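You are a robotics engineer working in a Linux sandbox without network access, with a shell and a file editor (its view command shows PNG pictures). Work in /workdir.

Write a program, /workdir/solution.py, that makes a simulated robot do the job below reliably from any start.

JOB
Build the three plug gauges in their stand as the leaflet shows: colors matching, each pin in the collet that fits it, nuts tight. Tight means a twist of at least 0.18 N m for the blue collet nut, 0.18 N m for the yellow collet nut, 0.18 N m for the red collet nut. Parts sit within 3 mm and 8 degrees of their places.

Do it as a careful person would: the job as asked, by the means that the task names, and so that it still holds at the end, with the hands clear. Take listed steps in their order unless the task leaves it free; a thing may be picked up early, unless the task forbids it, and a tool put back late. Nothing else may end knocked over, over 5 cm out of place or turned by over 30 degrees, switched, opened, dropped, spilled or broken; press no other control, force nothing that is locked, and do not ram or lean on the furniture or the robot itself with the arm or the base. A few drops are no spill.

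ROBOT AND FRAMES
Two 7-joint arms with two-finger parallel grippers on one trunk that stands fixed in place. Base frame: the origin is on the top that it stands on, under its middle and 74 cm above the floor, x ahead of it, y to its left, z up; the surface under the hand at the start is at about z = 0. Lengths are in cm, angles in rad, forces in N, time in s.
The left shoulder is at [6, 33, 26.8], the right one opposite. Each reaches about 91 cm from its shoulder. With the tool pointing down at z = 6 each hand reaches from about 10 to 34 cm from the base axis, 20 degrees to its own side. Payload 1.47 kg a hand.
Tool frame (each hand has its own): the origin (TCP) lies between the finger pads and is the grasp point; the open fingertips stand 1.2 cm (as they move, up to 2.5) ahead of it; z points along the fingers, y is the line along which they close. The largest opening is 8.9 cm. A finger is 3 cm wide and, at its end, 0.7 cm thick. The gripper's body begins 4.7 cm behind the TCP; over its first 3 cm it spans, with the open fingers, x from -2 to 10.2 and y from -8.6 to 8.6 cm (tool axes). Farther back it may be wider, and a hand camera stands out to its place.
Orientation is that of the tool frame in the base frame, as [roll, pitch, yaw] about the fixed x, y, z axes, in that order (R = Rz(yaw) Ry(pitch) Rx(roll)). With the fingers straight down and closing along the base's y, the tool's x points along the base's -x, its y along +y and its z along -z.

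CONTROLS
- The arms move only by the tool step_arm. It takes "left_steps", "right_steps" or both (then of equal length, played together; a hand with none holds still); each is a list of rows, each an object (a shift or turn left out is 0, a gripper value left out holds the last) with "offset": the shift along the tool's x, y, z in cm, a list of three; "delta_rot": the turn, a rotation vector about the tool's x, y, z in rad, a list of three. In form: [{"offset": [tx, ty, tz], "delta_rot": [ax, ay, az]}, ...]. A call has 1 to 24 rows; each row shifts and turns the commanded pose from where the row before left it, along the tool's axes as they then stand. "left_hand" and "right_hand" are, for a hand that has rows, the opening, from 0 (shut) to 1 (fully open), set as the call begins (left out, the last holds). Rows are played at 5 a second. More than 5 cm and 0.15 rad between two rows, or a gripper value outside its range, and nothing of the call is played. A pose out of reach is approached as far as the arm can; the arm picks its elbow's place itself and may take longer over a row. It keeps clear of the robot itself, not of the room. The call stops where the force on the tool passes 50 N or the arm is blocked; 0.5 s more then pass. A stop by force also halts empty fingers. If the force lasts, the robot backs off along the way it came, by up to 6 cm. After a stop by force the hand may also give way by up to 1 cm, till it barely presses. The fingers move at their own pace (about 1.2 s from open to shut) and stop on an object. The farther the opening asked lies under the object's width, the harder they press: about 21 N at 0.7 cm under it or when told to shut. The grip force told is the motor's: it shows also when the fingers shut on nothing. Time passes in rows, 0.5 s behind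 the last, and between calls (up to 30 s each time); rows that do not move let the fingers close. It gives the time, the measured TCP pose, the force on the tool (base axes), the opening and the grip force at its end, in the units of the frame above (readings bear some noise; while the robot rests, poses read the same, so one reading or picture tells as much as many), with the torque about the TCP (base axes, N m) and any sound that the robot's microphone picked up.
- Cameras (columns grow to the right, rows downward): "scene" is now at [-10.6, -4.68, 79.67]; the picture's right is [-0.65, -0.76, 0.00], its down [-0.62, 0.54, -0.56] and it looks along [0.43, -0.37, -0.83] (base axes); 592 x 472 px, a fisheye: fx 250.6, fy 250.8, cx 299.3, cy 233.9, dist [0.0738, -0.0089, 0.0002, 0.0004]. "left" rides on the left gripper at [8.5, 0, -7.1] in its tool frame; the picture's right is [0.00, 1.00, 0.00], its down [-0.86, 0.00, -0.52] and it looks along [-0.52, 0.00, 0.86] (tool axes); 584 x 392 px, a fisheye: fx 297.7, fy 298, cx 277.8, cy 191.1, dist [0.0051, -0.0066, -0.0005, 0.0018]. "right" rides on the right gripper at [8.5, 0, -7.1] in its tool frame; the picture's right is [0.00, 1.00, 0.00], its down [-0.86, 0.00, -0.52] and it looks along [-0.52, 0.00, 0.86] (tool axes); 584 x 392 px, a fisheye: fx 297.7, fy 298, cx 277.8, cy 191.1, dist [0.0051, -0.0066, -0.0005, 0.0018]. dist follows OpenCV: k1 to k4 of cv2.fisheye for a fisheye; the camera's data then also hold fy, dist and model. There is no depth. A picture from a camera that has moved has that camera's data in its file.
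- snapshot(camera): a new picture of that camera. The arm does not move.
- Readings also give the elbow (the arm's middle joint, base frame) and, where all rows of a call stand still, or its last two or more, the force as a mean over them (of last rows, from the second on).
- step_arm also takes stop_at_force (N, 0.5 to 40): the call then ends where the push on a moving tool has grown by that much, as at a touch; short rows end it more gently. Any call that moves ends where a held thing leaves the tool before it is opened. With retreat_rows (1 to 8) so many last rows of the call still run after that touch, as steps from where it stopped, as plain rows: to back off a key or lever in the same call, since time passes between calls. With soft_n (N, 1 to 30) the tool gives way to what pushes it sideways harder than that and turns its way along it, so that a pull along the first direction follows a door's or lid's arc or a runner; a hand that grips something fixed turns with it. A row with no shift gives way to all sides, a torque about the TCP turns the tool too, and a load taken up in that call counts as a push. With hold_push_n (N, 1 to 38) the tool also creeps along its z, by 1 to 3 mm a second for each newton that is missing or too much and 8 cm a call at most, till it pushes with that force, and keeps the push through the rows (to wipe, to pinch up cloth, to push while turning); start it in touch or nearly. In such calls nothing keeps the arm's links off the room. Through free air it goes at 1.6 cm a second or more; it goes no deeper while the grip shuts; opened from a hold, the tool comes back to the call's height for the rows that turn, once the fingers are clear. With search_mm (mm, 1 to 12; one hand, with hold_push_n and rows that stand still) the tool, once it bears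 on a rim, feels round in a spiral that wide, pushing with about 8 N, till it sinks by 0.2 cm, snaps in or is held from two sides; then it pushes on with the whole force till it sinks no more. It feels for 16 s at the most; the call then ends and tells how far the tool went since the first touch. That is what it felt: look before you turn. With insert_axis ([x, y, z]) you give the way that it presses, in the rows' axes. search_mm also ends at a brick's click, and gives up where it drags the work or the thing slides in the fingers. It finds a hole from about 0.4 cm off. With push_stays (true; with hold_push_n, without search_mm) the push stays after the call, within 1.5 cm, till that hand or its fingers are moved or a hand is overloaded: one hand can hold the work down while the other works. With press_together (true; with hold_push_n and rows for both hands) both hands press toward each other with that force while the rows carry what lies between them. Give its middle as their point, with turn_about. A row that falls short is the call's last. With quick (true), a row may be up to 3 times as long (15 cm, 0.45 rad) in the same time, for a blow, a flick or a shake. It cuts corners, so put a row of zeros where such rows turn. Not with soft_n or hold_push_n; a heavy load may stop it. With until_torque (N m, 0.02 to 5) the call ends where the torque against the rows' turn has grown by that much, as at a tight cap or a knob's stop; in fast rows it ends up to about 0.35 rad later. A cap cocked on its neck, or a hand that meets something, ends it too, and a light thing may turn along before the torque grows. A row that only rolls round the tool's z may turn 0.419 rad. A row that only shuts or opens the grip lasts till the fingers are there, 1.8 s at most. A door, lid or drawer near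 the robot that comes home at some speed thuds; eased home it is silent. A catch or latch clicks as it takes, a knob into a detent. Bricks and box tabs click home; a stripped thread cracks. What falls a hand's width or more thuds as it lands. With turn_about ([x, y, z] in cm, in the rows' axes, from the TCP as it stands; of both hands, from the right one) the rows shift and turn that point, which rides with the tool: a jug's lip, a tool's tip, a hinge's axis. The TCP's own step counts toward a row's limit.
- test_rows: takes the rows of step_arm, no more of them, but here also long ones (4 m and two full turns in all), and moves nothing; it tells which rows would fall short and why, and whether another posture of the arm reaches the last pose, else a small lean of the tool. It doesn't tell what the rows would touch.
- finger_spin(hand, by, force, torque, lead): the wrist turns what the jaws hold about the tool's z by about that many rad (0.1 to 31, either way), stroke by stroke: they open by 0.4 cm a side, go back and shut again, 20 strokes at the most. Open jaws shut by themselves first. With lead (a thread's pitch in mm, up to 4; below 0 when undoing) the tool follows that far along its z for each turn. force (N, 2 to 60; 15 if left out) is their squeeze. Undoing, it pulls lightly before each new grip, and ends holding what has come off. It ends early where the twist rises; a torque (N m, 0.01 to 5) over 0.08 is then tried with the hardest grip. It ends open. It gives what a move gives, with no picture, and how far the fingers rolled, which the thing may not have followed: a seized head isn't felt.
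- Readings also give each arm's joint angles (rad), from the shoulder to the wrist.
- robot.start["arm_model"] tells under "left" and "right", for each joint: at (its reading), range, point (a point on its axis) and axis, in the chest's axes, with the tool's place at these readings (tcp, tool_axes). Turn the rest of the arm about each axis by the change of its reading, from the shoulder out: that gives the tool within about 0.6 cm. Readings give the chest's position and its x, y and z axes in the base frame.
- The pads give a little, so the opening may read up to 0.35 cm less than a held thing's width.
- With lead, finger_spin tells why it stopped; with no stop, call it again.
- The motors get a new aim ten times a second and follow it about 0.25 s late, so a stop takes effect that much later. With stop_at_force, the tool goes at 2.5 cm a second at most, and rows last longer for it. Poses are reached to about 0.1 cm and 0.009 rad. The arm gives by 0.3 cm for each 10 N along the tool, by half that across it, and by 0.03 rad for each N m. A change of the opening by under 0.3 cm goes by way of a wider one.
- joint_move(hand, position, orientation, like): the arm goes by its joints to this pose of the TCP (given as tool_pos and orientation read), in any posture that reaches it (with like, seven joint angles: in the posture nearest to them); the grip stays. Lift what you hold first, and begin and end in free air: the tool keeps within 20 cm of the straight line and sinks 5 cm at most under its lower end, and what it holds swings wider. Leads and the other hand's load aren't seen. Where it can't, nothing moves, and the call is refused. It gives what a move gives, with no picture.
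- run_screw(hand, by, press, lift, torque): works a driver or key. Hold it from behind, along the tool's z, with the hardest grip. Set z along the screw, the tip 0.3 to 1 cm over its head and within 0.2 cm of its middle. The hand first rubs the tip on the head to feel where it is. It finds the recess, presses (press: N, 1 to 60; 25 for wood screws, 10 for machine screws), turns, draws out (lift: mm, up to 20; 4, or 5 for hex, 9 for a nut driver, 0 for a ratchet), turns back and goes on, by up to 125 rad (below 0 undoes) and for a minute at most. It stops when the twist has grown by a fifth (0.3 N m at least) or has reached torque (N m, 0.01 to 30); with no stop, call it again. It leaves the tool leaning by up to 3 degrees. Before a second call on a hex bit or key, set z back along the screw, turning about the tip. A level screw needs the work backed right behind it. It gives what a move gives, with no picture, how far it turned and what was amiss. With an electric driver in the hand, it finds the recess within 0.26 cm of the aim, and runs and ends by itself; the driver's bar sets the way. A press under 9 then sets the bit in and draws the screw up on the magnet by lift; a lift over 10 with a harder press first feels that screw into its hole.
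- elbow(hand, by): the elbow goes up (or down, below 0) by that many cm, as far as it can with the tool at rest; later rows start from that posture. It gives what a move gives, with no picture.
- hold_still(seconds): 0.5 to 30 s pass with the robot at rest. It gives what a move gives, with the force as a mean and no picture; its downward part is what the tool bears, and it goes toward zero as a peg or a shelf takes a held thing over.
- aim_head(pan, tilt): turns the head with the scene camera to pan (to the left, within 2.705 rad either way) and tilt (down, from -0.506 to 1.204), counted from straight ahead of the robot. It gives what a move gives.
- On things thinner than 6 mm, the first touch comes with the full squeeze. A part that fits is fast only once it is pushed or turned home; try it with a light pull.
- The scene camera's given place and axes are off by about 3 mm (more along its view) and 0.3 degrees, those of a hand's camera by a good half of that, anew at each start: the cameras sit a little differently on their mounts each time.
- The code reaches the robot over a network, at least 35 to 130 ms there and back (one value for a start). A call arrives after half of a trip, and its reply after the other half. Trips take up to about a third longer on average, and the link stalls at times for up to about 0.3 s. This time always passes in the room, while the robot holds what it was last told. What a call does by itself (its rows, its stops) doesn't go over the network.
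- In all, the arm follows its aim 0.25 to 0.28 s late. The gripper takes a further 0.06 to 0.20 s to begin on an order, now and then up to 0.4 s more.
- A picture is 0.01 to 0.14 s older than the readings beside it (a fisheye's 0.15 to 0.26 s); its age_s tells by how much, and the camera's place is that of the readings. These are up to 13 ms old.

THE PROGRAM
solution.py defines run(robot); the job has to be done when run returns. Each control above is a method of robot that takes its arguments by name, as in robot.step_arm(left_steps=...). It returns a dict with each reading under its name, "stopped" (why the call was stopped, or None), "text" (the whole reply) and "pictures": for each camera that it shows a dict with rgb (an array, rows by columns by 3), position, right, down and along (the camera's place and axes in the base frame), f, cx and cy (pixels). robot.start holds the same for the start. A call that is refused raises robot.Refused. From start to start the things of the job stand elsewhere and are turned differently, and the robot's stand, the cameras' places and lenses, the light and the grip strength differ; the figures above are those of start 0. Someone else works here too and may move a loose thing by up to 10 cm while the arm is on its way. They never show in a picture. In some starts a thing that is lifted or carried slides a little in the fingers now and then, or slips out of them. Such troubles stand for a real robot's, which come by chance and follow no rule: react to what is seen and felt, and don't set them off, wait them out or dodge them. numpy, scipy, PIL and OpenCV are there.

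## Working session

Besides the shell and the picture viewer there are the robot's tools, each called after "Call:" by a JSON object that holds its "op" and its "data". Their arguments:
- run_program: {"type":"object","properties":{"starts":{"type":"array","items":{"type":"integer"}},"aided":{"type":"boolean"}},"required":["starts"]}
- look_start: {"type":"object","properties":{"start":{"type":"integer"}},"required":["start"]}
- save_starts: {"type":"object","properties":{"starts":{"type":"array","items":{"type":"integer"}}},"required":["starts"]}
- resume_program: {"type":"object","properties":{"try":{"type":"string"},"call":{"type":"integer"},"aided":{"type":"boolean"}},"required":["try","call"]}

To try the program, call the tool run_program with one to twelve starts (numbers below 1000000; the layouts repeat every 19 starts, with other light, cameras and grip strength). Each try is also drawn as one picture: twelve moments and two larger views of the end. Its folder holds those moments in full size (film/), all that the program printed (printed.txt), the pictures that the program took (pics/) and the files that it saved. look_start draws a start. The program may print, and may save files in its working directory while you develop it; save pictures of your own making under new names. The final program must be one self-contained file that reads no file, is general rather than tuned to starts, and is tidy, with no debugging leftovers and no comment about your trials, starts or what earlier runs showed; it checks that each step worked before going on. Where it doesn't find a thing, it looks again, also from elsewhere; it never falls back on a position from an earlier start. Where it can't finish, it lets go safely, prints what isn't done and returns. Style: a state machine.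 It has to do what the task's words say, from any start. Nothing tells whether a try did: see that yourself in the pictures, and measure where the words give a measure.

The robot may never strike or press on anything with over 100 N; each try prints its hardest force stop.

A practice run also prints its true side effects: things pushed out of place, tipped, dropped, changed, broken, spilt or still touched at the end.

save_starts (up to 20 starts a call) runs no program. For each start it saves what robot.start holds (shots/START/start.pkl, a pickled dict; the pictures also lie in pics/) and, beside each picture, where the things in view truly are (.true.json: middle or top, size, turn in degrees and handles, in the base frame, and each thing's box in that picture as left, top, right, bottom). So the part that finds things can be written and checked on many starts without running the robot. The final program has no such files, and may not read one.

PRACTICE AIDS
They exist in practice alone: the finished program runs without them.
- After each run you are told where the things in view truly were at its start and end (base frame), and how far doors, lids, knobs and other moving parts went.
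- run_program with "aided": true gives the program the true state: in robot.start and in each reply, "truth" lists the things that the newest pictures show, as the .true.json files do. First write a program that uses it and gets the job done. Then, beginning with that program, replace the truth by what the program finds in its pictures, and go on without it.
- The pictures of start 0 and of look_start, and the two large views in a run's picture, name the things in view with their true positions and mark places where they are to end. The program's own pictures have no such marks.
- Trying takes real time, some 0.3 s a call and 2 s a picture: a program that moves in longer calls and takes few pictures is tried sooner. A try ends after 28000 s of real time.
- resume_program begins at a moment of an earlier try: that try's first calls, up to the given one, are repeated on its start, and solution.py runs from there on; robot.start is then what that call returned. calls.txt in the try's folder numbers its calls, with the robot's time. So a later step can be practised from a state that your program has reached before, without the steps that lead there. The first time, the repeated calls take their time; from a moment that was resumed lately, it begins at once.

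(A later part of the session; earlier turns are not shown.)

View /workdir/tmp/a.png

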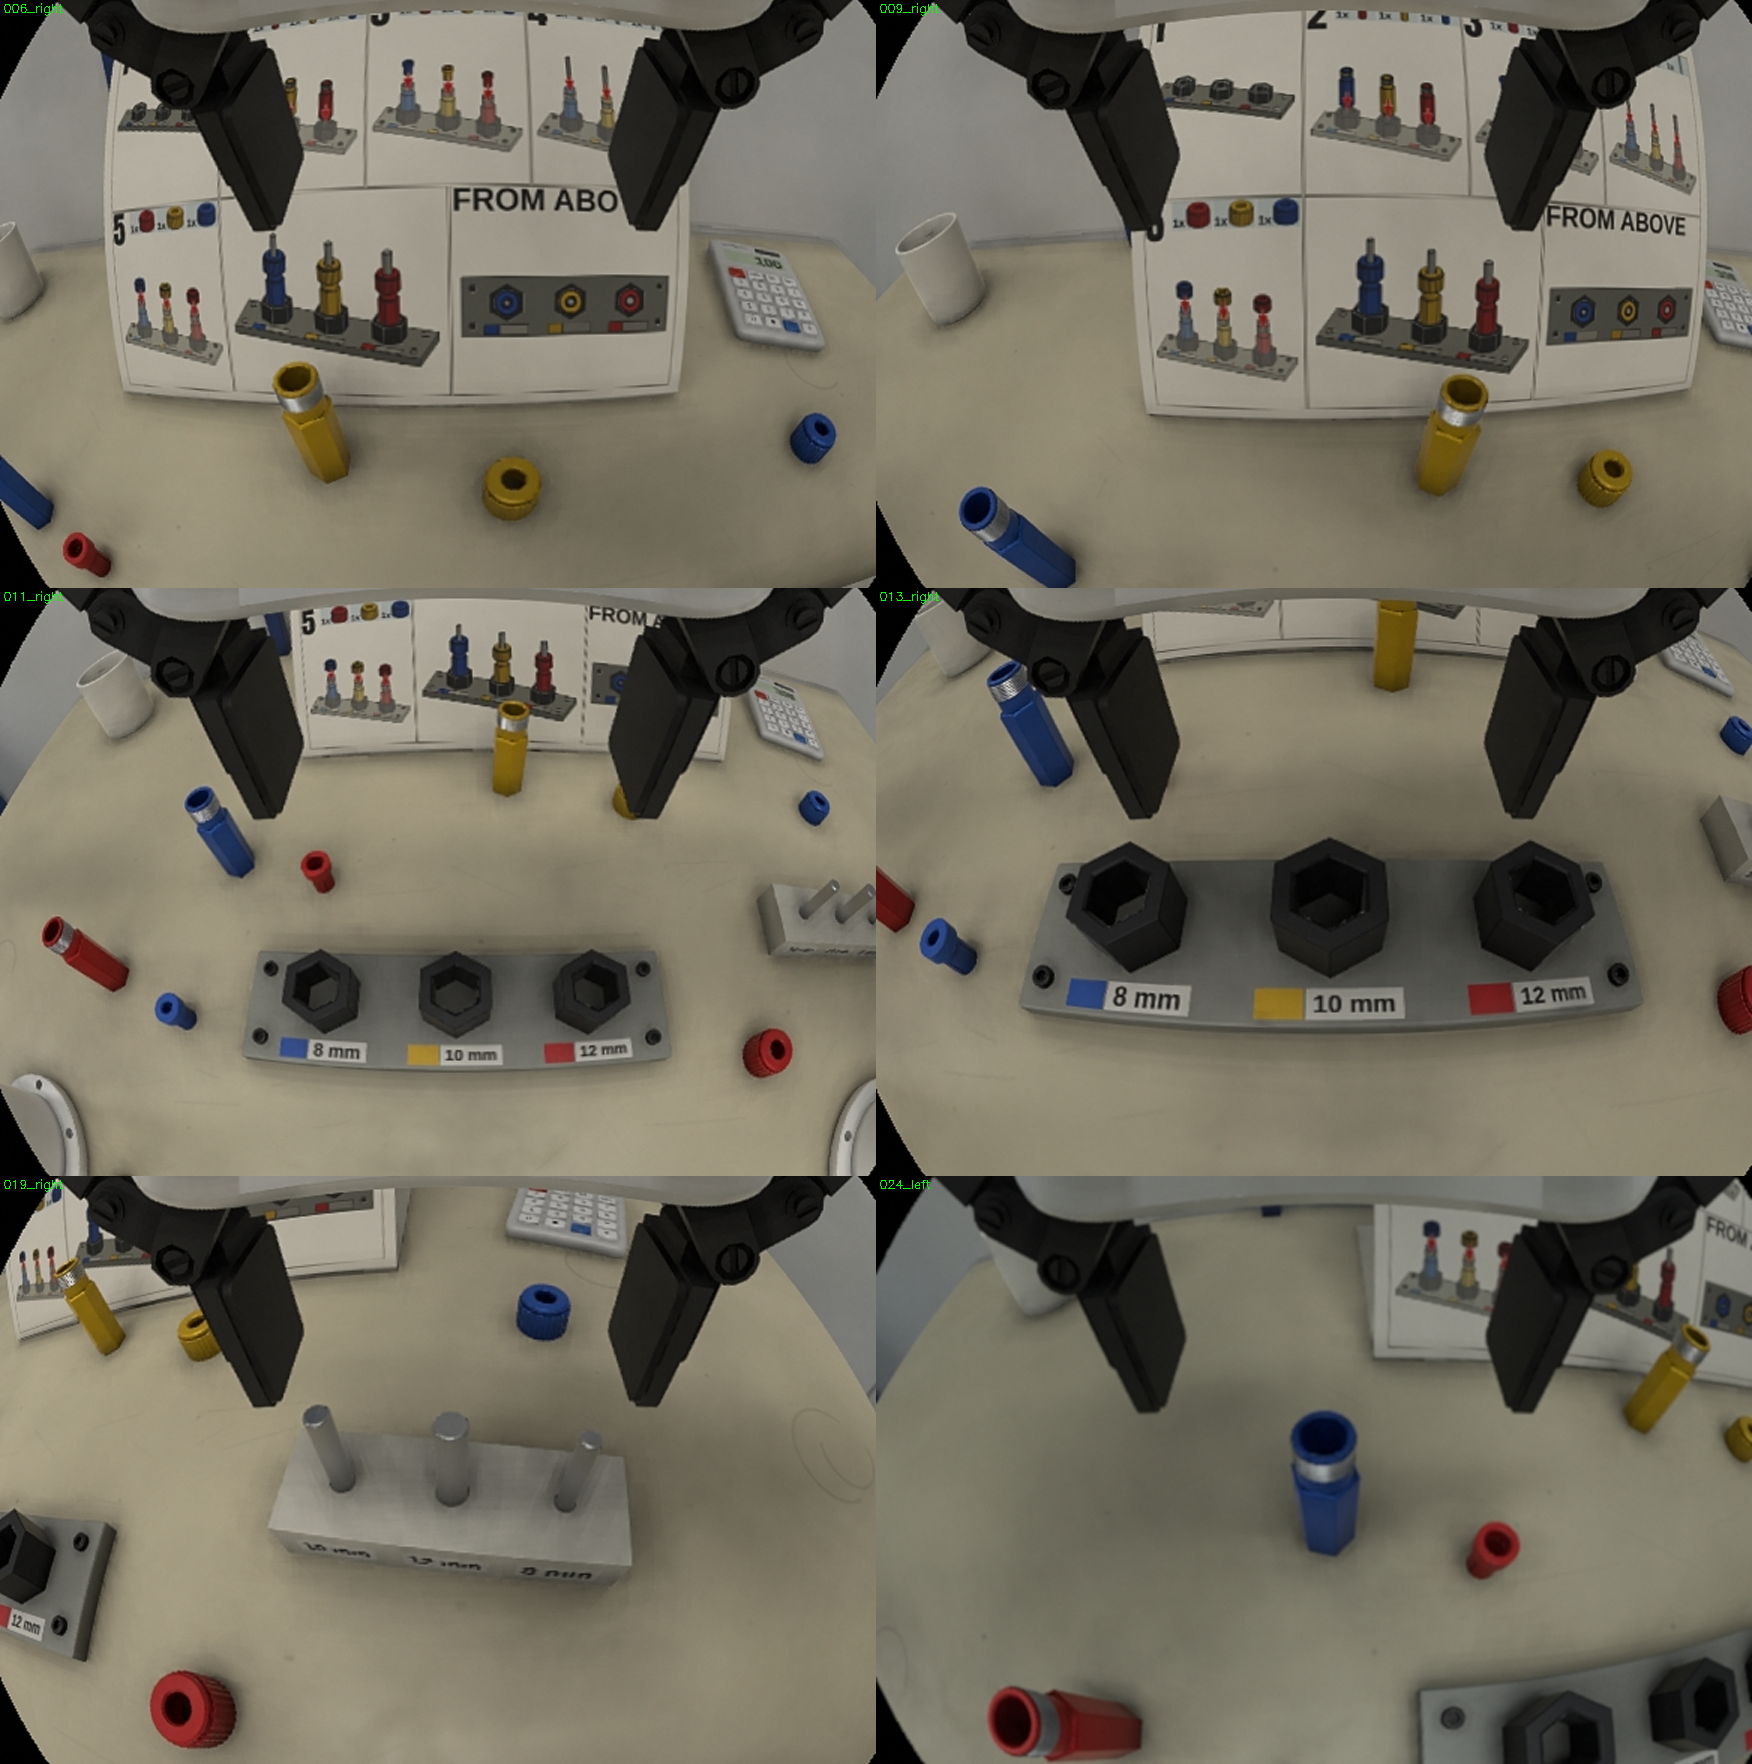

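```bash
cd /workdir; cat > tmp/cam.py <<'E'
import numpy as np, cv2, pickle
from scipy.spatial.transform import Rotation as Rot
class Cam:
    def __init__(s,p):
        s.p=np.array(p['position'],float); s.R=np.array([p['right'],p['down'],p['along']],float).T
        u,_,v=np.linalg.svd(s.R); s.R=u@v
        s.f=np.array([p['f'],p['fy']]); s.c=np.array([p['cx'],p['cy']]); s.k=np.array(p['dist']); s.rgb=p['rgb']
    def proj(s,X):
        x=(np.asarray(X,float)-s.p)@s.R
        r=np.hypot(x[...,0],x[...,1])+1e-12; t=np.arctan2(r,x[...,2]); t2=t*t
        d=t*(1+t2*(s.k[0]+t2*(s.k[1]+t2*(s.k[2]+t2*s.k[3]))))
        return x[...,:2]*(d/r)[...,None]*s.f+s.c
    def ray(s,uv):
        m=(np.asarray(uv,float)-s.c)/s.f; d=np.linalg.norm(m,axis=-1)+1e-12; t=d.copy()
        for _ in range(8):
            t2=t*t; t=d/(1+t2*(s.k[0]+t2*(s.k[1]+t2*(s.k[2]+t2*s.k[3]))))
        x=np.concatenate([m*(np.sin(t)/d)[...,None],np.cos(t)[...,None]],-1)
        return x@s.R.T
    def onz(s,uv,z):
        d=s.ray(uv); return s.p+d*((z-s.p[2])/d[...,2])[...,None]
    def ortho(s,cx,cy,z,w,h,res):
        X,Y=np.meshgrid(cx+h/2-np.arange(int(h/res))*res,cy+w/2-np.arange(int(w/res))*res,indexing='ij')
        uv=s.proj(np.stack([X,Y,np.full_like(X,z)],-1)).astype(np.float32)
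        return cv2.remap(s.rgb,uv[...,0],uv[...,1],cv2.INTER_CUBIC)
def crop(rgb,x0,y0,w,h,sc,gamma=1.0,grid=10):
    im=rgb[y0:y0+h,x0:x0+w,::-1].astype(np.float32)/255
    im=(im**gamma*255).astype(np.uint8)
    im=cv2.resize(im,None,fx=sc,fy=sc,interpolation=cv2.INTER_CUBIC)
    if grid:
        for x in range((x0+grid-1)//grid*grid,x0+w,grid):
            X=int((x-x0+.5)*sc); cv2.line(im,(X,0),(X,6),(0,255,0)); 
            if x%(2*grid)==0: cv2.putText(im,str(x),(X-10,18),0,0.35,(0,255,0))
        for y in range((y0+grid-1)//grid*grid,y0+h,grid):
            Y=int((y-y0+.5)*sc); cv2.line(im,(0,Y),(6,Y),(0,255,0)); 
            if y%(2*grid)==0: cv2.putText(im,str(y),(8,Y+4),0,0.35,(0,255,0))
    return im
def tri(cams,uvs):
    A=np.zeros((3,3)); b=np.zeros(3)
    for c,uv in zip(cams,uvs):
        d=c.ray(np.array(uv,float)); M=np.eye(3)-np.outer(d,d); A+=M; b+=M@c.p
    return np.linalg.solve(A,b)
E
python3 - <<'E'
import sys; sys.path.insert(0,'tmp')
from cam import *
np.set_printoptions(precision=3,suppress=True)
S=pickle.load(open('runs/003_start9/shots.pkl','rb'))
for p in S[:-1]:
    c=Cam(p); print(p['cam'],p['tag'],p['R'].T@(c.p-p['tcp']),Rot.from_matrix(p['R'].T@c.R).as_rotvec(),p['age_s'])
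for s in range(6):
    d=pickle.load(open(f'shots/{s}/start.pkl','rb'))
    for h in ['left','right']:
        c=Cam(d['pictures'][h]); R=Rot.from_euler('xyz',d[h+'_orientation']).as_matrix(); print(s,h,R.T@(c.p-d[h+'_tool_pos']),Rot.from_matrix(R.T@c.R).as_rotvec())
a=crop(S[4]['rgb'],60,80,430,160,4,0.5)
b=crop(S[-1]['rgb'],140,200,320,160,5,0.7)
cv2.imwrite('tmp/a.png',np.vstack([a[:,:1600],b]))
E
```

```text
right leaflet [ 8.456  0.04  -7.077] [-0.425 -0.425  1.527] 0.196
right leaflet [ 8.471 -0.006 -7.04 ] [-0.425 -0.427  1.526] 0.18
right leaflet [ 8.422  0.034 -7.068] [-0.425 -0.428  1.527] 0.173
right stand [ 8.444  0.013 -7.123] [-0.423 -0.428  1.527] 0.176
right stand [ 8.445 -0.018 -7.103] [-0.425 -0.427  1.528] 0.186
right pins [ 8.436 -0.002 -7.117] [-0.424 -0.428  1.526] 0.17
right pins [ 8.45   0.008 -7.14 ] [-0.424 -0.427  1.527] 0.18
left handle [ 8.546 -0.036 -7.017] [-0.424 -0.426  1.527] 0.184
0 left [ 8.51   0.012 -7.04 ] [-0.425 -0.424  1.528]
0 right [ 8.56   0.001 -7.14 ] [-0.425 -0.425  1.528]
1 left [ 8.52   0.031 -7.06 ] [-0.426 -0.427  1.528]
1 right [ 8.54  -0.071 -7.12 ] [-0.425 -0.426  1.528]
2 left [ 8.47   0.039 -7.08 ] [-0.426 -0.426  1.527]
2 right [ 8.61   0.001 -7.15 ] [-0.428 -0.425  1.527]
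3 left [ 8.446  0.031 -7.037] [-0.427 -0.425  1.529]
3 right [ 8.55   0.061 -7.15 ] [-0.427 -0.426  1.528]
4 left [ 8.56   0.002 -7.05 ] [-0.427 -0.425  1.528]
4 right [ 8.406 -0.051 -7.137] [-0.425 -0.427  1.53 ]
5 left [ 8.49   0.042 -7.05 ] [-0.427 -0.425  1.529]
5 right [ 8.54  -0.078 -7.12 ] [-0.427 -0.425  1.528]
```

View /workdir/tmp/a.png

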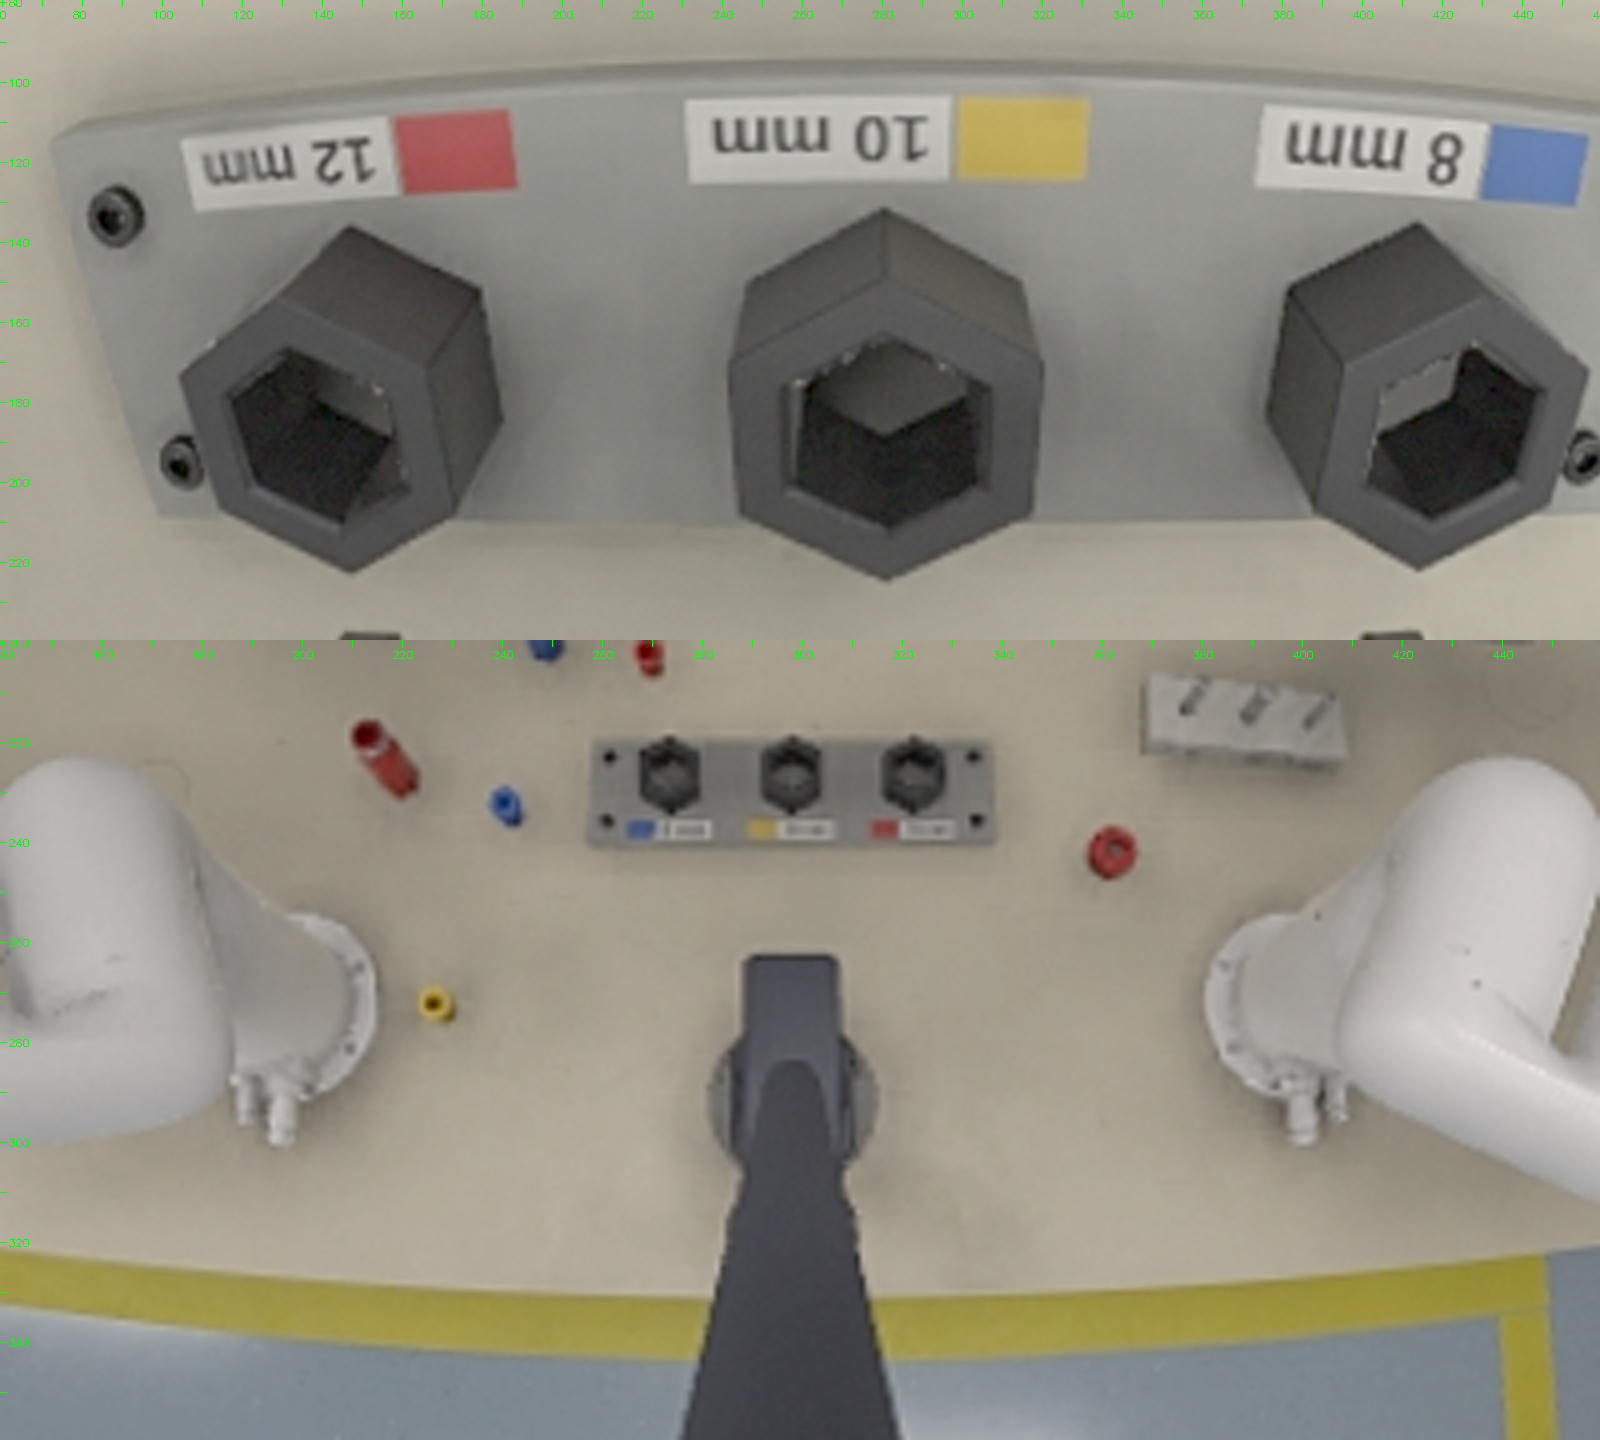

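```bash
cd /workdir; cat > tmp/lib0.py <<'E'
import numpy as np, cv2, pickle, time
from scipy.spatial.transform import Rotation as Rot
np.set_printoptions(precision=3,suppress=True,linewidth=200)
def down(yaw):
    return Rot.from_euler('xyz',[np.pi,0,np.pi+yaw]).as_matrix()
def rv(*w): return Rot.from_rotvec(w).as_matrix()
class R0:
    def __init__(s,robot):
        s.r=robot; s.last=robot.start; s.n=0; s.shots=[]
        s.cmd={h:s.pose(h) for h in ('left','right')}
    def pose(s,h):
        return np.array(s.last[h+'_tool_pos'],float),Rot.from_euler('xyz',s.last[h+'_orientation']).as_matrix()
    def call(s,name,**k):
        r=getattr(s.r,name)(**k)
        if 'left_tool_pos' in r: s.last=r
        s.n+=1
        return r
    def rows(s,p,R,p1,R1,step=4.5,ang=0.14):
        w=Rot.from_matrix(R.T@R1).as_rotvec()
        n=max(1,int(np.ceil(max(np.linalg.norm(p1-p)/step,np.linalg.norm(w)/ang))))
        out=[]
        for i in range(n):
            Ri=R@Rot.from_rotvec(w*i/n).as_matrix()
            out.append({'offset':(Ri.T@(p1-p)/n).tolist(),'delta_rot':(w/n).tolist()})
        return out
    def go(s,h,p1,R1=None,grip=None,step=4.5,meas=False,pad=0,**k):
        p,R=s.pose(h) if meas else s.cmd[h]; p1=np.array(p1,float)
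        if R1 is None: R1=R
        rows=s.rows(p,R,p1,R1,step)+[{'offset':[0,0,0]}]*pad
        for i in range(0,len(rows),24):
            a={h+'_steps':rows[i:i+24]}
            if grip is not None: a[h+'_hand']=grip
            r=s.call('step_arm',**a,**k)
            if r['stopped']: print('STOP',r['stopped']); break
        s.cmd[h]=(p1,R1)
        q,Q=s.pose(h)
        if r['stopped']: s.cmd[h]=(q,Q)
        print('go',h,np.round(p1,2),'err',np.round(q-p1,2),np.round(Rot.from_matrix(R1.T@Q).as_rotvec(),3),'F',s.last[h+'_ft_force'],'o',s.last[h+'_opening'],s.last[h+'_finger_force'],'t',s.last['t'])
        return r
    def snap(s,c,tag=''):
        r=s.call('snapshot',camera=c)
        p=dict(r['pictures'][c]); p['tag']=tag; p['cam']=c
        if c!='scene': p['tcp'],p['R']=s.pose(c); p['opening']=s.last[c+'_opening']; p['cmd']=s.cmd[c]; p['q']=s.last[c+'_joint angles']
        p['truth']=r.get('truth')
        s.shots.append(p)
        return p
    def save(s): pickle.dump(s.shots,open('shots.pkl','wb'))
E
cat tmp/lib0.py > solution.py; cat >> solution.py <<'E'
def run(robot):
    b=R0(robot)
    b.go('left',[25,45,32],down(0))
    h='right'
    b.go(h,[22,0,25],down(0))
    b.go(h,[22,0,12],down(0)); b.snap(h,'stand')
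    for i in range(2): b.go(h,[22,0,12]); b.snap(h,'still')
    for d in [.05,.1,.15,.2,.15,.1,0,-.1,-.3,0]:
        b.go(h,[22+d,0,12]); b.snap(h,'small')
    for y in [.6,1.2,1.8,2.4,3.0,1.5,0,-.6,-1.1]:
        b.go(h,[22,0,12],down(y)); b.snap(h,'yaw')
    b.go(h,[22,0,12],down(0))
    for p in [[22,7,9],[22,-7,9],[22,0,8],[15,0,12],[28,0,14]]:
        b.go(h,p,down(0)); b.snap(h,'stand')
    b.go(h,[22,0,20],down(0))
    for g in [.8,.6,.45,.3,.15,0,1]:
        r=b.go(h,[22,0,20],grip=g,pad=4); b.snap(h,'grip')
    # reach tests
    p,R=b.cmd[h]
    for tgt,yaw in [([6,22.4,3],0),([6,22.4,3],1.57),([6,22.4,3],-1.2),([16.5,-21.2,3],0),([16.5,-21.2,3],1.57),([16.5,-21.2,3],2.5),([8,-46,3],0),([8,-46,3],1.57),([1,10,6],0),([1,10,6],2.5),([10,-1,3],0),([10,-1,3],2.5)]:
        R1=down(yaw); up=np.array([tgt[0],tgt[1],20.])
        rows=b.rows(p,R,up,R1,100,10)+b.rows(up,R1,np.array(tgt,float),R1,100,10)
        r=b.call('test_rows',right_steps=rows)
        print(tgt,yaw,{k:v for k,v in r.items() if k not in('truth','text','pictures')})
    b.save()
E
```

```text
(no output)
```

Call:
{"op": "run_program", "data": {"starts": [9]}}

```text
start 9: the program ran to its end; ended at 56 s after 84 calls; force stops 0; side effects: none; picture: runs/004_start9/film.png
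truly, at the start (base frame, cm): blue gauge handle middle [32.5, 17.4, 4.1], turned -13.0 degrees; blue collet middle [19.5, 18.9, 1.5], turned -153.0 degrees; thin gauge pin middle [25.5, -36.1, 3.7], turned -96.0 degrees; yellow gauge handle middle [40.4, -4.1, 4.1], turned -89.0 degrees; yellow collet middle [6.0, 22.4, 1.5], turned -31.0 degrees; medium gauge pin middle [26.4, -27.1, 3.7], turned -96.0 degrees; red gauge handle middle [22.0, 27.0, 4.1], turned -29.0 degrees; red collet middle [30.6, 9.8, 1.5], turned -60.0 degrees; thick gauge pin middle [25.9, -31.6, 3.7], turned -96.0 degrees; blue collet nut middle [39.4, -37.0, 1.2], turned -54.0 degrees; yellow collet nut middle [38.5, -14.8, 1.2], turned 60.0 degrees; red collet nut middle [16.5, -21.2, 1.2], turned -15.0 degrees; leaflet middle [54.5, -6.2, 13.3], turned -89.0 degrees; pin block middle [25.9, -31.6, 1.3], turned -96.0 degrees; mug middle [57.5, 45.0, 4.8], turned 50.0 degrees; calculator middle [56.5, -42.0, 1.0], turned -104.0 degrees
truly, at the end (base frame, cm): blue gauge handle middle [32.5, 17.4, 4.1], turned -13.0 degrees; blue collet middle [19.5, 18.9, 1.5], turned -153.0 degrees; yellow gauge handle middle [40.4, -4.1, 4.1], turned -89.0 degrees; yellow collet middle [6.0, 22.4, 1.5], turned -31.0 degrees; medium gauge pin middle [26.4, -27.1, 3.7], turned -96.0 degrees; red gauge handle middle [22.0, 27.0, 4.1], turned -29.0 degrees; red collet middle [30.6, 9.8, 1.5], turned -60.0 degrees; thick gauge pin middle [25.9, -31.6, 3.7], turned -96.0 degrees; blue collet nut middle [39.4, -37.0, 1.2], turned -54.0 degrees; yellow collet nut middle [38.5, -14.8, 1.2], turned 60.0 degrees; red collet nut middle [16.5, -21.2, 1.2], turned -15.0 degrees; leaflet middle [54.5, -6.2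, 13.3], turned -89.0 degrees; pin block middle [25.9, -31.6, 1.3], turned -96.0 degrees; mug middle [57.5, 45.0, 4.8], turned 50.0 degrees
2.  0. 20.] err [-0.29  0.2   0.17] [ 0.001 -0.002  0.948] F [-1.5, -0.3, -0.3] o 7.1 0.0 t 43.2
go right [22.  0. 20.] err [-0.24  0.16  0.11] [ 0.001 -0.002  0.948] F [0.5, 0.7, -0.1] o 5.25 0.0 t 45.2
go right [22.  0. 20.] err [-0.24  0.16  0.11] [ 0.001 -0.002  0.948] F [0.7, -0.1, -0.3] o 3.99 0.1 t 47.2
go right [22.  0. 20.] err [-0.24  0.16  0.11] [ 0.001 -0.002  0.948] F [-0.7, -0.3, -0.4] o 2.69 0.0 t 49.2
go right [22.  0. 20.] err [-0.24  0.16  0.11] [ 0.001 -0.002  0.948] F [-0.2, -0.6, 0.4] o 1.32 0.0 t 51.0
go right [22.  0. 20.] err [-0.24  0.16  0.11] [ 0.001 -0.002  0.948] F [-0.6, -0.8, 0.4] o 0.0 22.9 t 53.0
go right [22.  0. 20.] err [-0.24  0.16  0.1 ] [ 0.001 -0.002  0.948] F [-0.2, -0.1, 0.2] o 8.88 0.1 t 55.8
[6, 22.4, 3] 0 {'stopped': None, 'every row is in reach': ''}
[6, 22.4, 3] 1.57 {'stopped': None, 'every row is in reach': ''}
[6, 22.4, 3] -1.2 {'stopped': None, 'every row is in reach': ''}
[16.5, -21.2, 3] 0 {'stopped': None, 'right hand would fall short': "row 1, 2 (row 1: the arm would meet the robot's body; short by 3.2 cm and 0.0 rad; no clear posture reaches the last pose from here; it does with the tool turned by [0.262, -0.035, 0.0] rad about the base axes)"}
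[16.5, -21.2, 3] 1.57 {'stopped': None, 'right hand would fall short': "row 1, 2 (row 1: the arm would meet the robot's body; short by 1.3 cm and 0.087 rad; no clear posture reaches the last pose from here)"}
[16.5, -21.2, 3] 2.5 {'stopped': None, 'every row is in reach': ''}
[8, -46, 3] 0 {'stopped': None, 'right hand would fall short': "row 1, 2 (row 1: the arm would meet the robot's body; short by 29.3 cm and 0.0 rad; another posture of the arm reaches the last pose)"}
[8, -46, 3] 1.57 {'stopped': None, 'right hand would fall short': "row 1, 2 (row 1: the arm would meet the robot's body; short by 32.5 cm and 1.065 rad; another posture of the arm reaches the last pose)"}
[1, 10, 6] 0 {'stopped': None, 'right hand would fall short': 'row 1, 2 (row 1: the arm would meet the other arm; short by 2.3 cm and 0.0 rad; no clear posture reaches the last pose from here; it does with the tool turned by [0.035, 0.262, 0.0] rad about the base axes)'}
[1, 10, 6] 2.5 {'stopped': None, 'every row is in reach': ''}
[10, -1, 3] 0 {'stopped': None, 'every row is in reach': ''}
[10, -1, 3] 2.5 {'stopped': None, 'right hand would fall short': 'row 2 (row 2: joint 1 at its end (1 is at the shoulder); short by 7.8 cm and 0.0 rad; another posture of the arm reaches the last pose)'}
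```

```bash
cd /workdir; head -36 runs/004_start9/printed.txt | cut -c1-200; python3 - <<'E'
import sys; sys.path.insert(0,'tmp')
from cam import *
np.set_printoptions(precision=3,suppress=True)
S=pickle.load(open('runs/004_start9/shots.pkl','rb'))
for p in S[:22]:
    c=Cam(p); print(p['tag'],p['cmd'][0],p['tcp'],c.p,p['R'].T@(c.p-p['tcp']),Rot.from_matrix(p['R'].T@c.R).as_rotvec())
E
```

```text
go left [25. 45. 32.] err [-0.01  0.27  0.09] [ 0.004 -0.005 -0.002] F [1.2, 0.2, 0.4] o 8.86 0.1 t 2.0
go right [22.  0. 25.] err [ 0.   -0.01 -0.17] [ 0.002 -0.002 -0.002] F [0.5, -0.7, 1.2] o 8.84 0.0 t 4.1
go right [22.  0. 12.] err [-0.17  0.02 -0.22] [ 0.004 -0.    -0.   ] F [0.1, 0.2, -0.1] o 8.84 0.0 t 5.2
go right [22.  0. 12.] err [-0.16  0.03 -0.19] [0.001 0.    0.001] F [-0.2, 0.1, 0.8] o 8.84 0.1 t 6.0
go right [22.  0. 12.] err [-0.16  0.03 -0.18] [ 0.001 -0.    -0.002] F [-0.2, 0.2, 1.1] o 8.84 0.0 t 6.8
go right [22.05  0.   12.  ] err [-0.12  0.03 -0.19] [ 0.001 -0.    -0.002] F [0.4, 0.1, 0.1] o 8.84 0.1 t 7.6
go right [22.1  0.  12. ] err [-0.16 -0.07 -0.11] [0.001 0.    0.001] F [-0.3, -0.5, -1.1] o 8.84 0.1 t 8.4
go right [22.15  0.   12.  ] err [ 0.    0.05 -0.03] [0.001 0.    0.001] F [-0.2, -0.3, 1.1] o 8.84 0.0 t 9.2
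go right [22.2  0.  12. ] err [-0.06  0.03 -0.12] [0.001 0.    0.001] F [-0.1, -0.2, -0.1] o 8.84 0.2 t 10.0
go right [22.15  0.   12.  ] err [-0.02  0.03 -0.01] [ 0.001 -0.    -0.002] F [0.1, -1.5, -0.6] o 8.84 0.1 t 10.8
go right [22.1  0.  12. ] err [-0.06  0.04 -0.01] [ 0.001 -0.    -0.002] F [0.4, -0.4, -0.9] o 8.84 0.0 t 11.6
go right [22.  0. 12.] err [-0.09  0.03 -0.03] [0.001 0.    0.001] F [0.1, -0.6, -0.2] o 8.84 0.1 t 12.4
go right [21.9  0.  12. ] err [-0.11 -0.06 -0.02] [0.001 0.    0.001] F [0.1, 0.0, -0.7] o 8.84 0.0 t 13.2
go right [21.7  0.  12. ] err [-0.12 -0.07 -0.03] [0.001 0.    0.001] F [0.2, 0.2, 0.4] o 8.84 0.1 t 14.1
go right [22.  0. 12.] err [-0.12 -0.   -0.05] [ 0.001 -0.    -0.002] F [-1.1, 0.4, -0.6] o 8.84 0.1 t 14.8
go right [22.  0. 12.] err [-0.12 -0.04 -0.05] [ 0.001 -0.    -0.005] F [0.4, 0.7, -0.2] o 8.84 0.1 t 16.4
go right [22.  0. 12.] err [-0.05  0.05  0.09] [ 0.    -0.    -0.003] F [0.5, -0.1, -0.2] o 8.84 0.1 t 18.3
go right [22.  0. 12.] err [-0.02 -0.07 -0.05] [ 0.002  0.002 -0.005] F [-0.9, 0.4, 0.2] o 8.84 0.0 t 19.9
go right [22.  0. 12.] err [-0.05 -0.05  0.04] [0.001 0.    0.352] F [0.1, 0.4, -0.4] o 8.84 0.1 t 21.2
go right [22.  0. 12.] err [-0.18 -0.09  0.03] [0.    0.004 0.952] F [0.4, 0.0, 0.4] o 8.84 0.1 t 22.0
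go right [22.  0. 12.] err [-0.18 -0.1   0.11] [0.006 0.003 0.95 ] F [-0.7, -0.6, 0.0] o 8.84 0.2 t 24.9
go right [22.  0. 12.] err [-0.16 -0.09  0.05] [ 0.006 -0.003  0.952] F [-0.2, -0.8, 0.0] o 8.84 0.1 t 27.6
go right [22.  0. 12.] err [-0.16 -0.09  0.01] [-0.002 -0.011  0.947] F [1.4, -0.6, 0.5] o 8.84 0.0 t 29.2
go right [22.  0. 12.] err [-0.29 -0.1   0.03] [-0.004 -0.005  0.951] F [0.4, -0.5, -0.7] o 8.84 0.1 t 30.6
go right [22.  0. 12.] err [-0.14 -0.04  0.02] [ 0.    -0.002  0.944] F [0.4, 0.5, -0.1] o 8.84 0.1 t 32.9
go right [22.  7.  9.] err [ 5.82 -3.07  0.05] [ 0.004 -0.     0.948] F [0.6, 0.4, -0.4] o 8.84 0.1 t 33.8
go right [22. -7.  9.] err [-6.1   2.65 -0.27] [-0.001 -0.001  0.948] F [-0.1, -0.3, -0.1] o 8.84 0.0 t 35.4
go right [22.  0.  8.] err [-0.37 -0.25  0.  ] [ 0.004 -0.     0.948] F [-0.1, 0.9, 0.8] o 8.84 0.1 t 36.4
go right [15.  0. 12.] err [2.6  5.65 0.12] [ 0.001 -0.004  0.95 ] F [0.7, 0.1, -0.2] o 8.84 0.1 t 37.4
go right [28.  0. 14.] err [-2.74 -5.06  0.11] [-0.002  0.001  0.948] F [-0.5, -0.4, -0.1] o 8.84 0.1 t 38.7
go right [22.  0. 20.] err [-0.21  0.14  0.08] [ 0.001 -0.002  0.948] F [-0.1, -0.9, -1.1] o 8.84 0.0 t 40.5
go right [22.  0. 20.] err [-0.29  0.2   0.17] [ 0.001 -0.002  0.948] F [-1.5, -0.3, -0.3] o 7.1 0.0 t 43.2
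go right [22.  0. 20.] err [-0.24  0.16  0.11] [ 0.001 -0.002  0.948] F [0.5, 0.7, -0.1] o 5.25 0.0 t 45.2
go right [22.  0. 20.] err [-0.24  0.16  0.11] [ 0.001 -0.002  0.948] F [0.7, -0.1, -0.3] o 3.99 0.1 t 47.2
go right [22.  0. 20.] err [-0.24  0.16  0.11] [ 0.001 -0.002  0.948] F [-0.7, -0.3, -0.4] o 2.69 0.0 t 49.2
go right [22.  0. 20.] err [-0.24  0.16  0.11] [ 0.001 -0.002  0.948] F [-0.2, -0.6, 0.4] o 1.32 0.0 t 51.0
stand [22.  0. 12.] [21.83  0.02 11.78] [13.39  0.06 18.9 ] [ 8.44   0.018 -7.12 ] [-0.425 -0.426  1.527]
still [22.  0. 12.] [21.84  0.03 11.81] [13.35  0.01 18.92] [ 8.49  -0.029 -7.11 ] [-0.425 -0.427  1.526]
still [22.  0. 12.] [21.84  0.03 11.82] [13.35  0.02 18.92] [ 8.49  -0.001 -7.1  ] [-0.425 -0.427  1.528]
small [22.05  0.   12.  ] [21.93  0.03 11.81] [13.48  0.04 18.92] [ 8.45   0.019 -7.11 ] [-0.425 -0.427  1.528]
small [22.1  0.  12. ] [21.94 -0.07 11.89] [13.51 -0.06 19.02] [ 8.43   0.001 -7.13 ] [-0.425 -0.426  1.526]
small [22.15  0.   12.  ] [22.15  0.05 11.97] [13.71  0.04 19.08] [ 8.44  -0.019 -7.11 ] [-0.425 -0.427  1.526]
small [22.2  0.  12. ] [22.14  0.03 11.88] [13.69  0.06 18.98] [ 8.45   0.021 -7.1  ] [-0.425 -0.426  1.526]
small [22.15  0.   12.  ] [22.13  0.03 11.99] [13.69  0.04 19.1 ] [ 8.44   0.019 -7.11 ] [-0.425 -0.427  1.528]
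small [22.1  0.  12. ] [22.04  0.04 11.99] [13.57  0.03 19.09] [ 8.47  -0.001 -7.1  ] [-0.425 -0.427  1.528]
small [22.  0. 12.] [21.91  0.03 11.97] [13.45  0.05 19.1 ] [ 8.46   0.011 -7.13 ] [-0.425 -0.427  1.526]
small [21.9  0.  12. ] [21.79 -0.06 11.98] [13.35 -0.08 19.1 ] [ 8.44  -0.029 -7.12 ] [-0.425 -0.426  1.526]
small [21.7  0.  12. ] [21.58 -0.07 11.97] [13.12 -0.08 19.08] [ 8.46  -0.019 -7.11 ] [-0.425 -0.427  1.526]
small [22.  0. 12.] [21.88 -0.   11.95] [13.42  0.02 19.07] [ 8.46   0.029 -7.12 ] [-0.424 -0.427  1.528]
yaw [22.  0. 12.] [21.88 -0.04 11.95] [14.93 -4.86 19.07] [ 8.458 -0.019 -7.12 ] [-0.425 -0.426  1.528]
yaw [22.  0. 12.] [21.95  0.05 12.09] [18.96 -7.89 19.21] [ 8.484 -0.071 -7.12 ] [-0.424 -0.424  1.528]
yaw [22.  0. 12.] [21.98 -0.07 11.95] [24.01 -8.29 19.05] [ 8.481 -0.082 -7.083] [-0.428 -0.425  1.529]
yaw [22.  0. 12.] [21.95 -0.05 12.04] [25.89 -7.63 19.17] [ 8.543 -0.026 -7.13 ] [-0.424 -0.424  1.529]
yaw [22.  0. 12.] [21.82 -0.09 12.03] [25.77 -7.61 19.17] [ 8.515 -0.07  -7.114] [-0.425 -0.423  1.528]
yaw [22.  0. 12.] [21.82 -0.1  12.11] [14.64 -4.54 19.23] [ 8.442 -0.083 -7.12 ] [-0.423 -0.425  1.527]
yaw [22.  0. 12.] [21.84 -0.09 12.05] [16.98  6.91 19.1 ] [ 8.486  0.08  -7.093] [-0.427 -0.428  1.527]
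yaw [22.  0. 12.] [21.84 -0.09 12.01] [21.68  8.49 19.03] [ 8.518  0.094 -7.096] [-0.427 -0.426  1.527]
yaw [22.  0. 12.] [21.71 -0.1  12.03] [25.65  7.5  19.13] [ 8.546  0.027 -7.117] [-0.427 -0.427  1.528]
```

```bash
cd /workdir; python3 - <<'E'
import sys; sys.path.insert(0,'tmp')
from cam import *
np.set_printoptions(precision=2,suppress=True)
S=pickle.load(open('runs/004_start9/shots.pkl','rb'))
S3=pickle.load(open('runs/003_start9/shots.pkl','rb'))
# plane sweep for heights
cams=[Cam(S[i]) for i in (0,14,16,19,21)]
def sweep(cx,cy,w,h,zs):
    out=[]
    for z in zs:
        o=np.array([c.ortho(cx,cy,z,w,h,0.04).astype(float).mean(2) for c in cams])
        o=(o-o.mean((1,2),keepdims=True))/o.std((1,2),keepdims=True)
        out.append(o.var(0).mean())
    return zs[np.argmin(out)]
c=Cam(S3[4])
print(c.onz(np.array([[280,113],[281,186]]),0.8),c.onz(np.array([[281,186]]),3.5))
print('label z',sweep(18.4,0,6,1.6,np.arange(0,2,0.05)))
ims=[]
for z in (0.8,3.5):
    o=c.ortho(21,0,z,30,9,0.02)
    o=((o/255.)**0.5*255).astype(np.uint8)[:,:,::-1].copy()
    for y in range(-14,15):
        X=int((15-y)/0.02); cv2.line(o,(X,0),(X,8),(0,255,0)); cv2.putText(o,str(y),(X-6,20),0,0.35,(0,255,0))
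    for x in range(17,26):
        Y=int((25.5-x)/0.02); cv2.line(o,(0,Y),(8,Y),(0,255,0)); cv2.putText(o,str(x),(10,Y+4),0,0.35,(0,255,0))
    ims.append(o)
cv2.imwrite('tmp/a.png',np.vstack(ims))
E
```

```text
[[18.27 -0.06  0.8 ]
 [22.96 -0.01  0.8 ]] [[21.39 -0.02  3.5 ]]
label z 1.25
```

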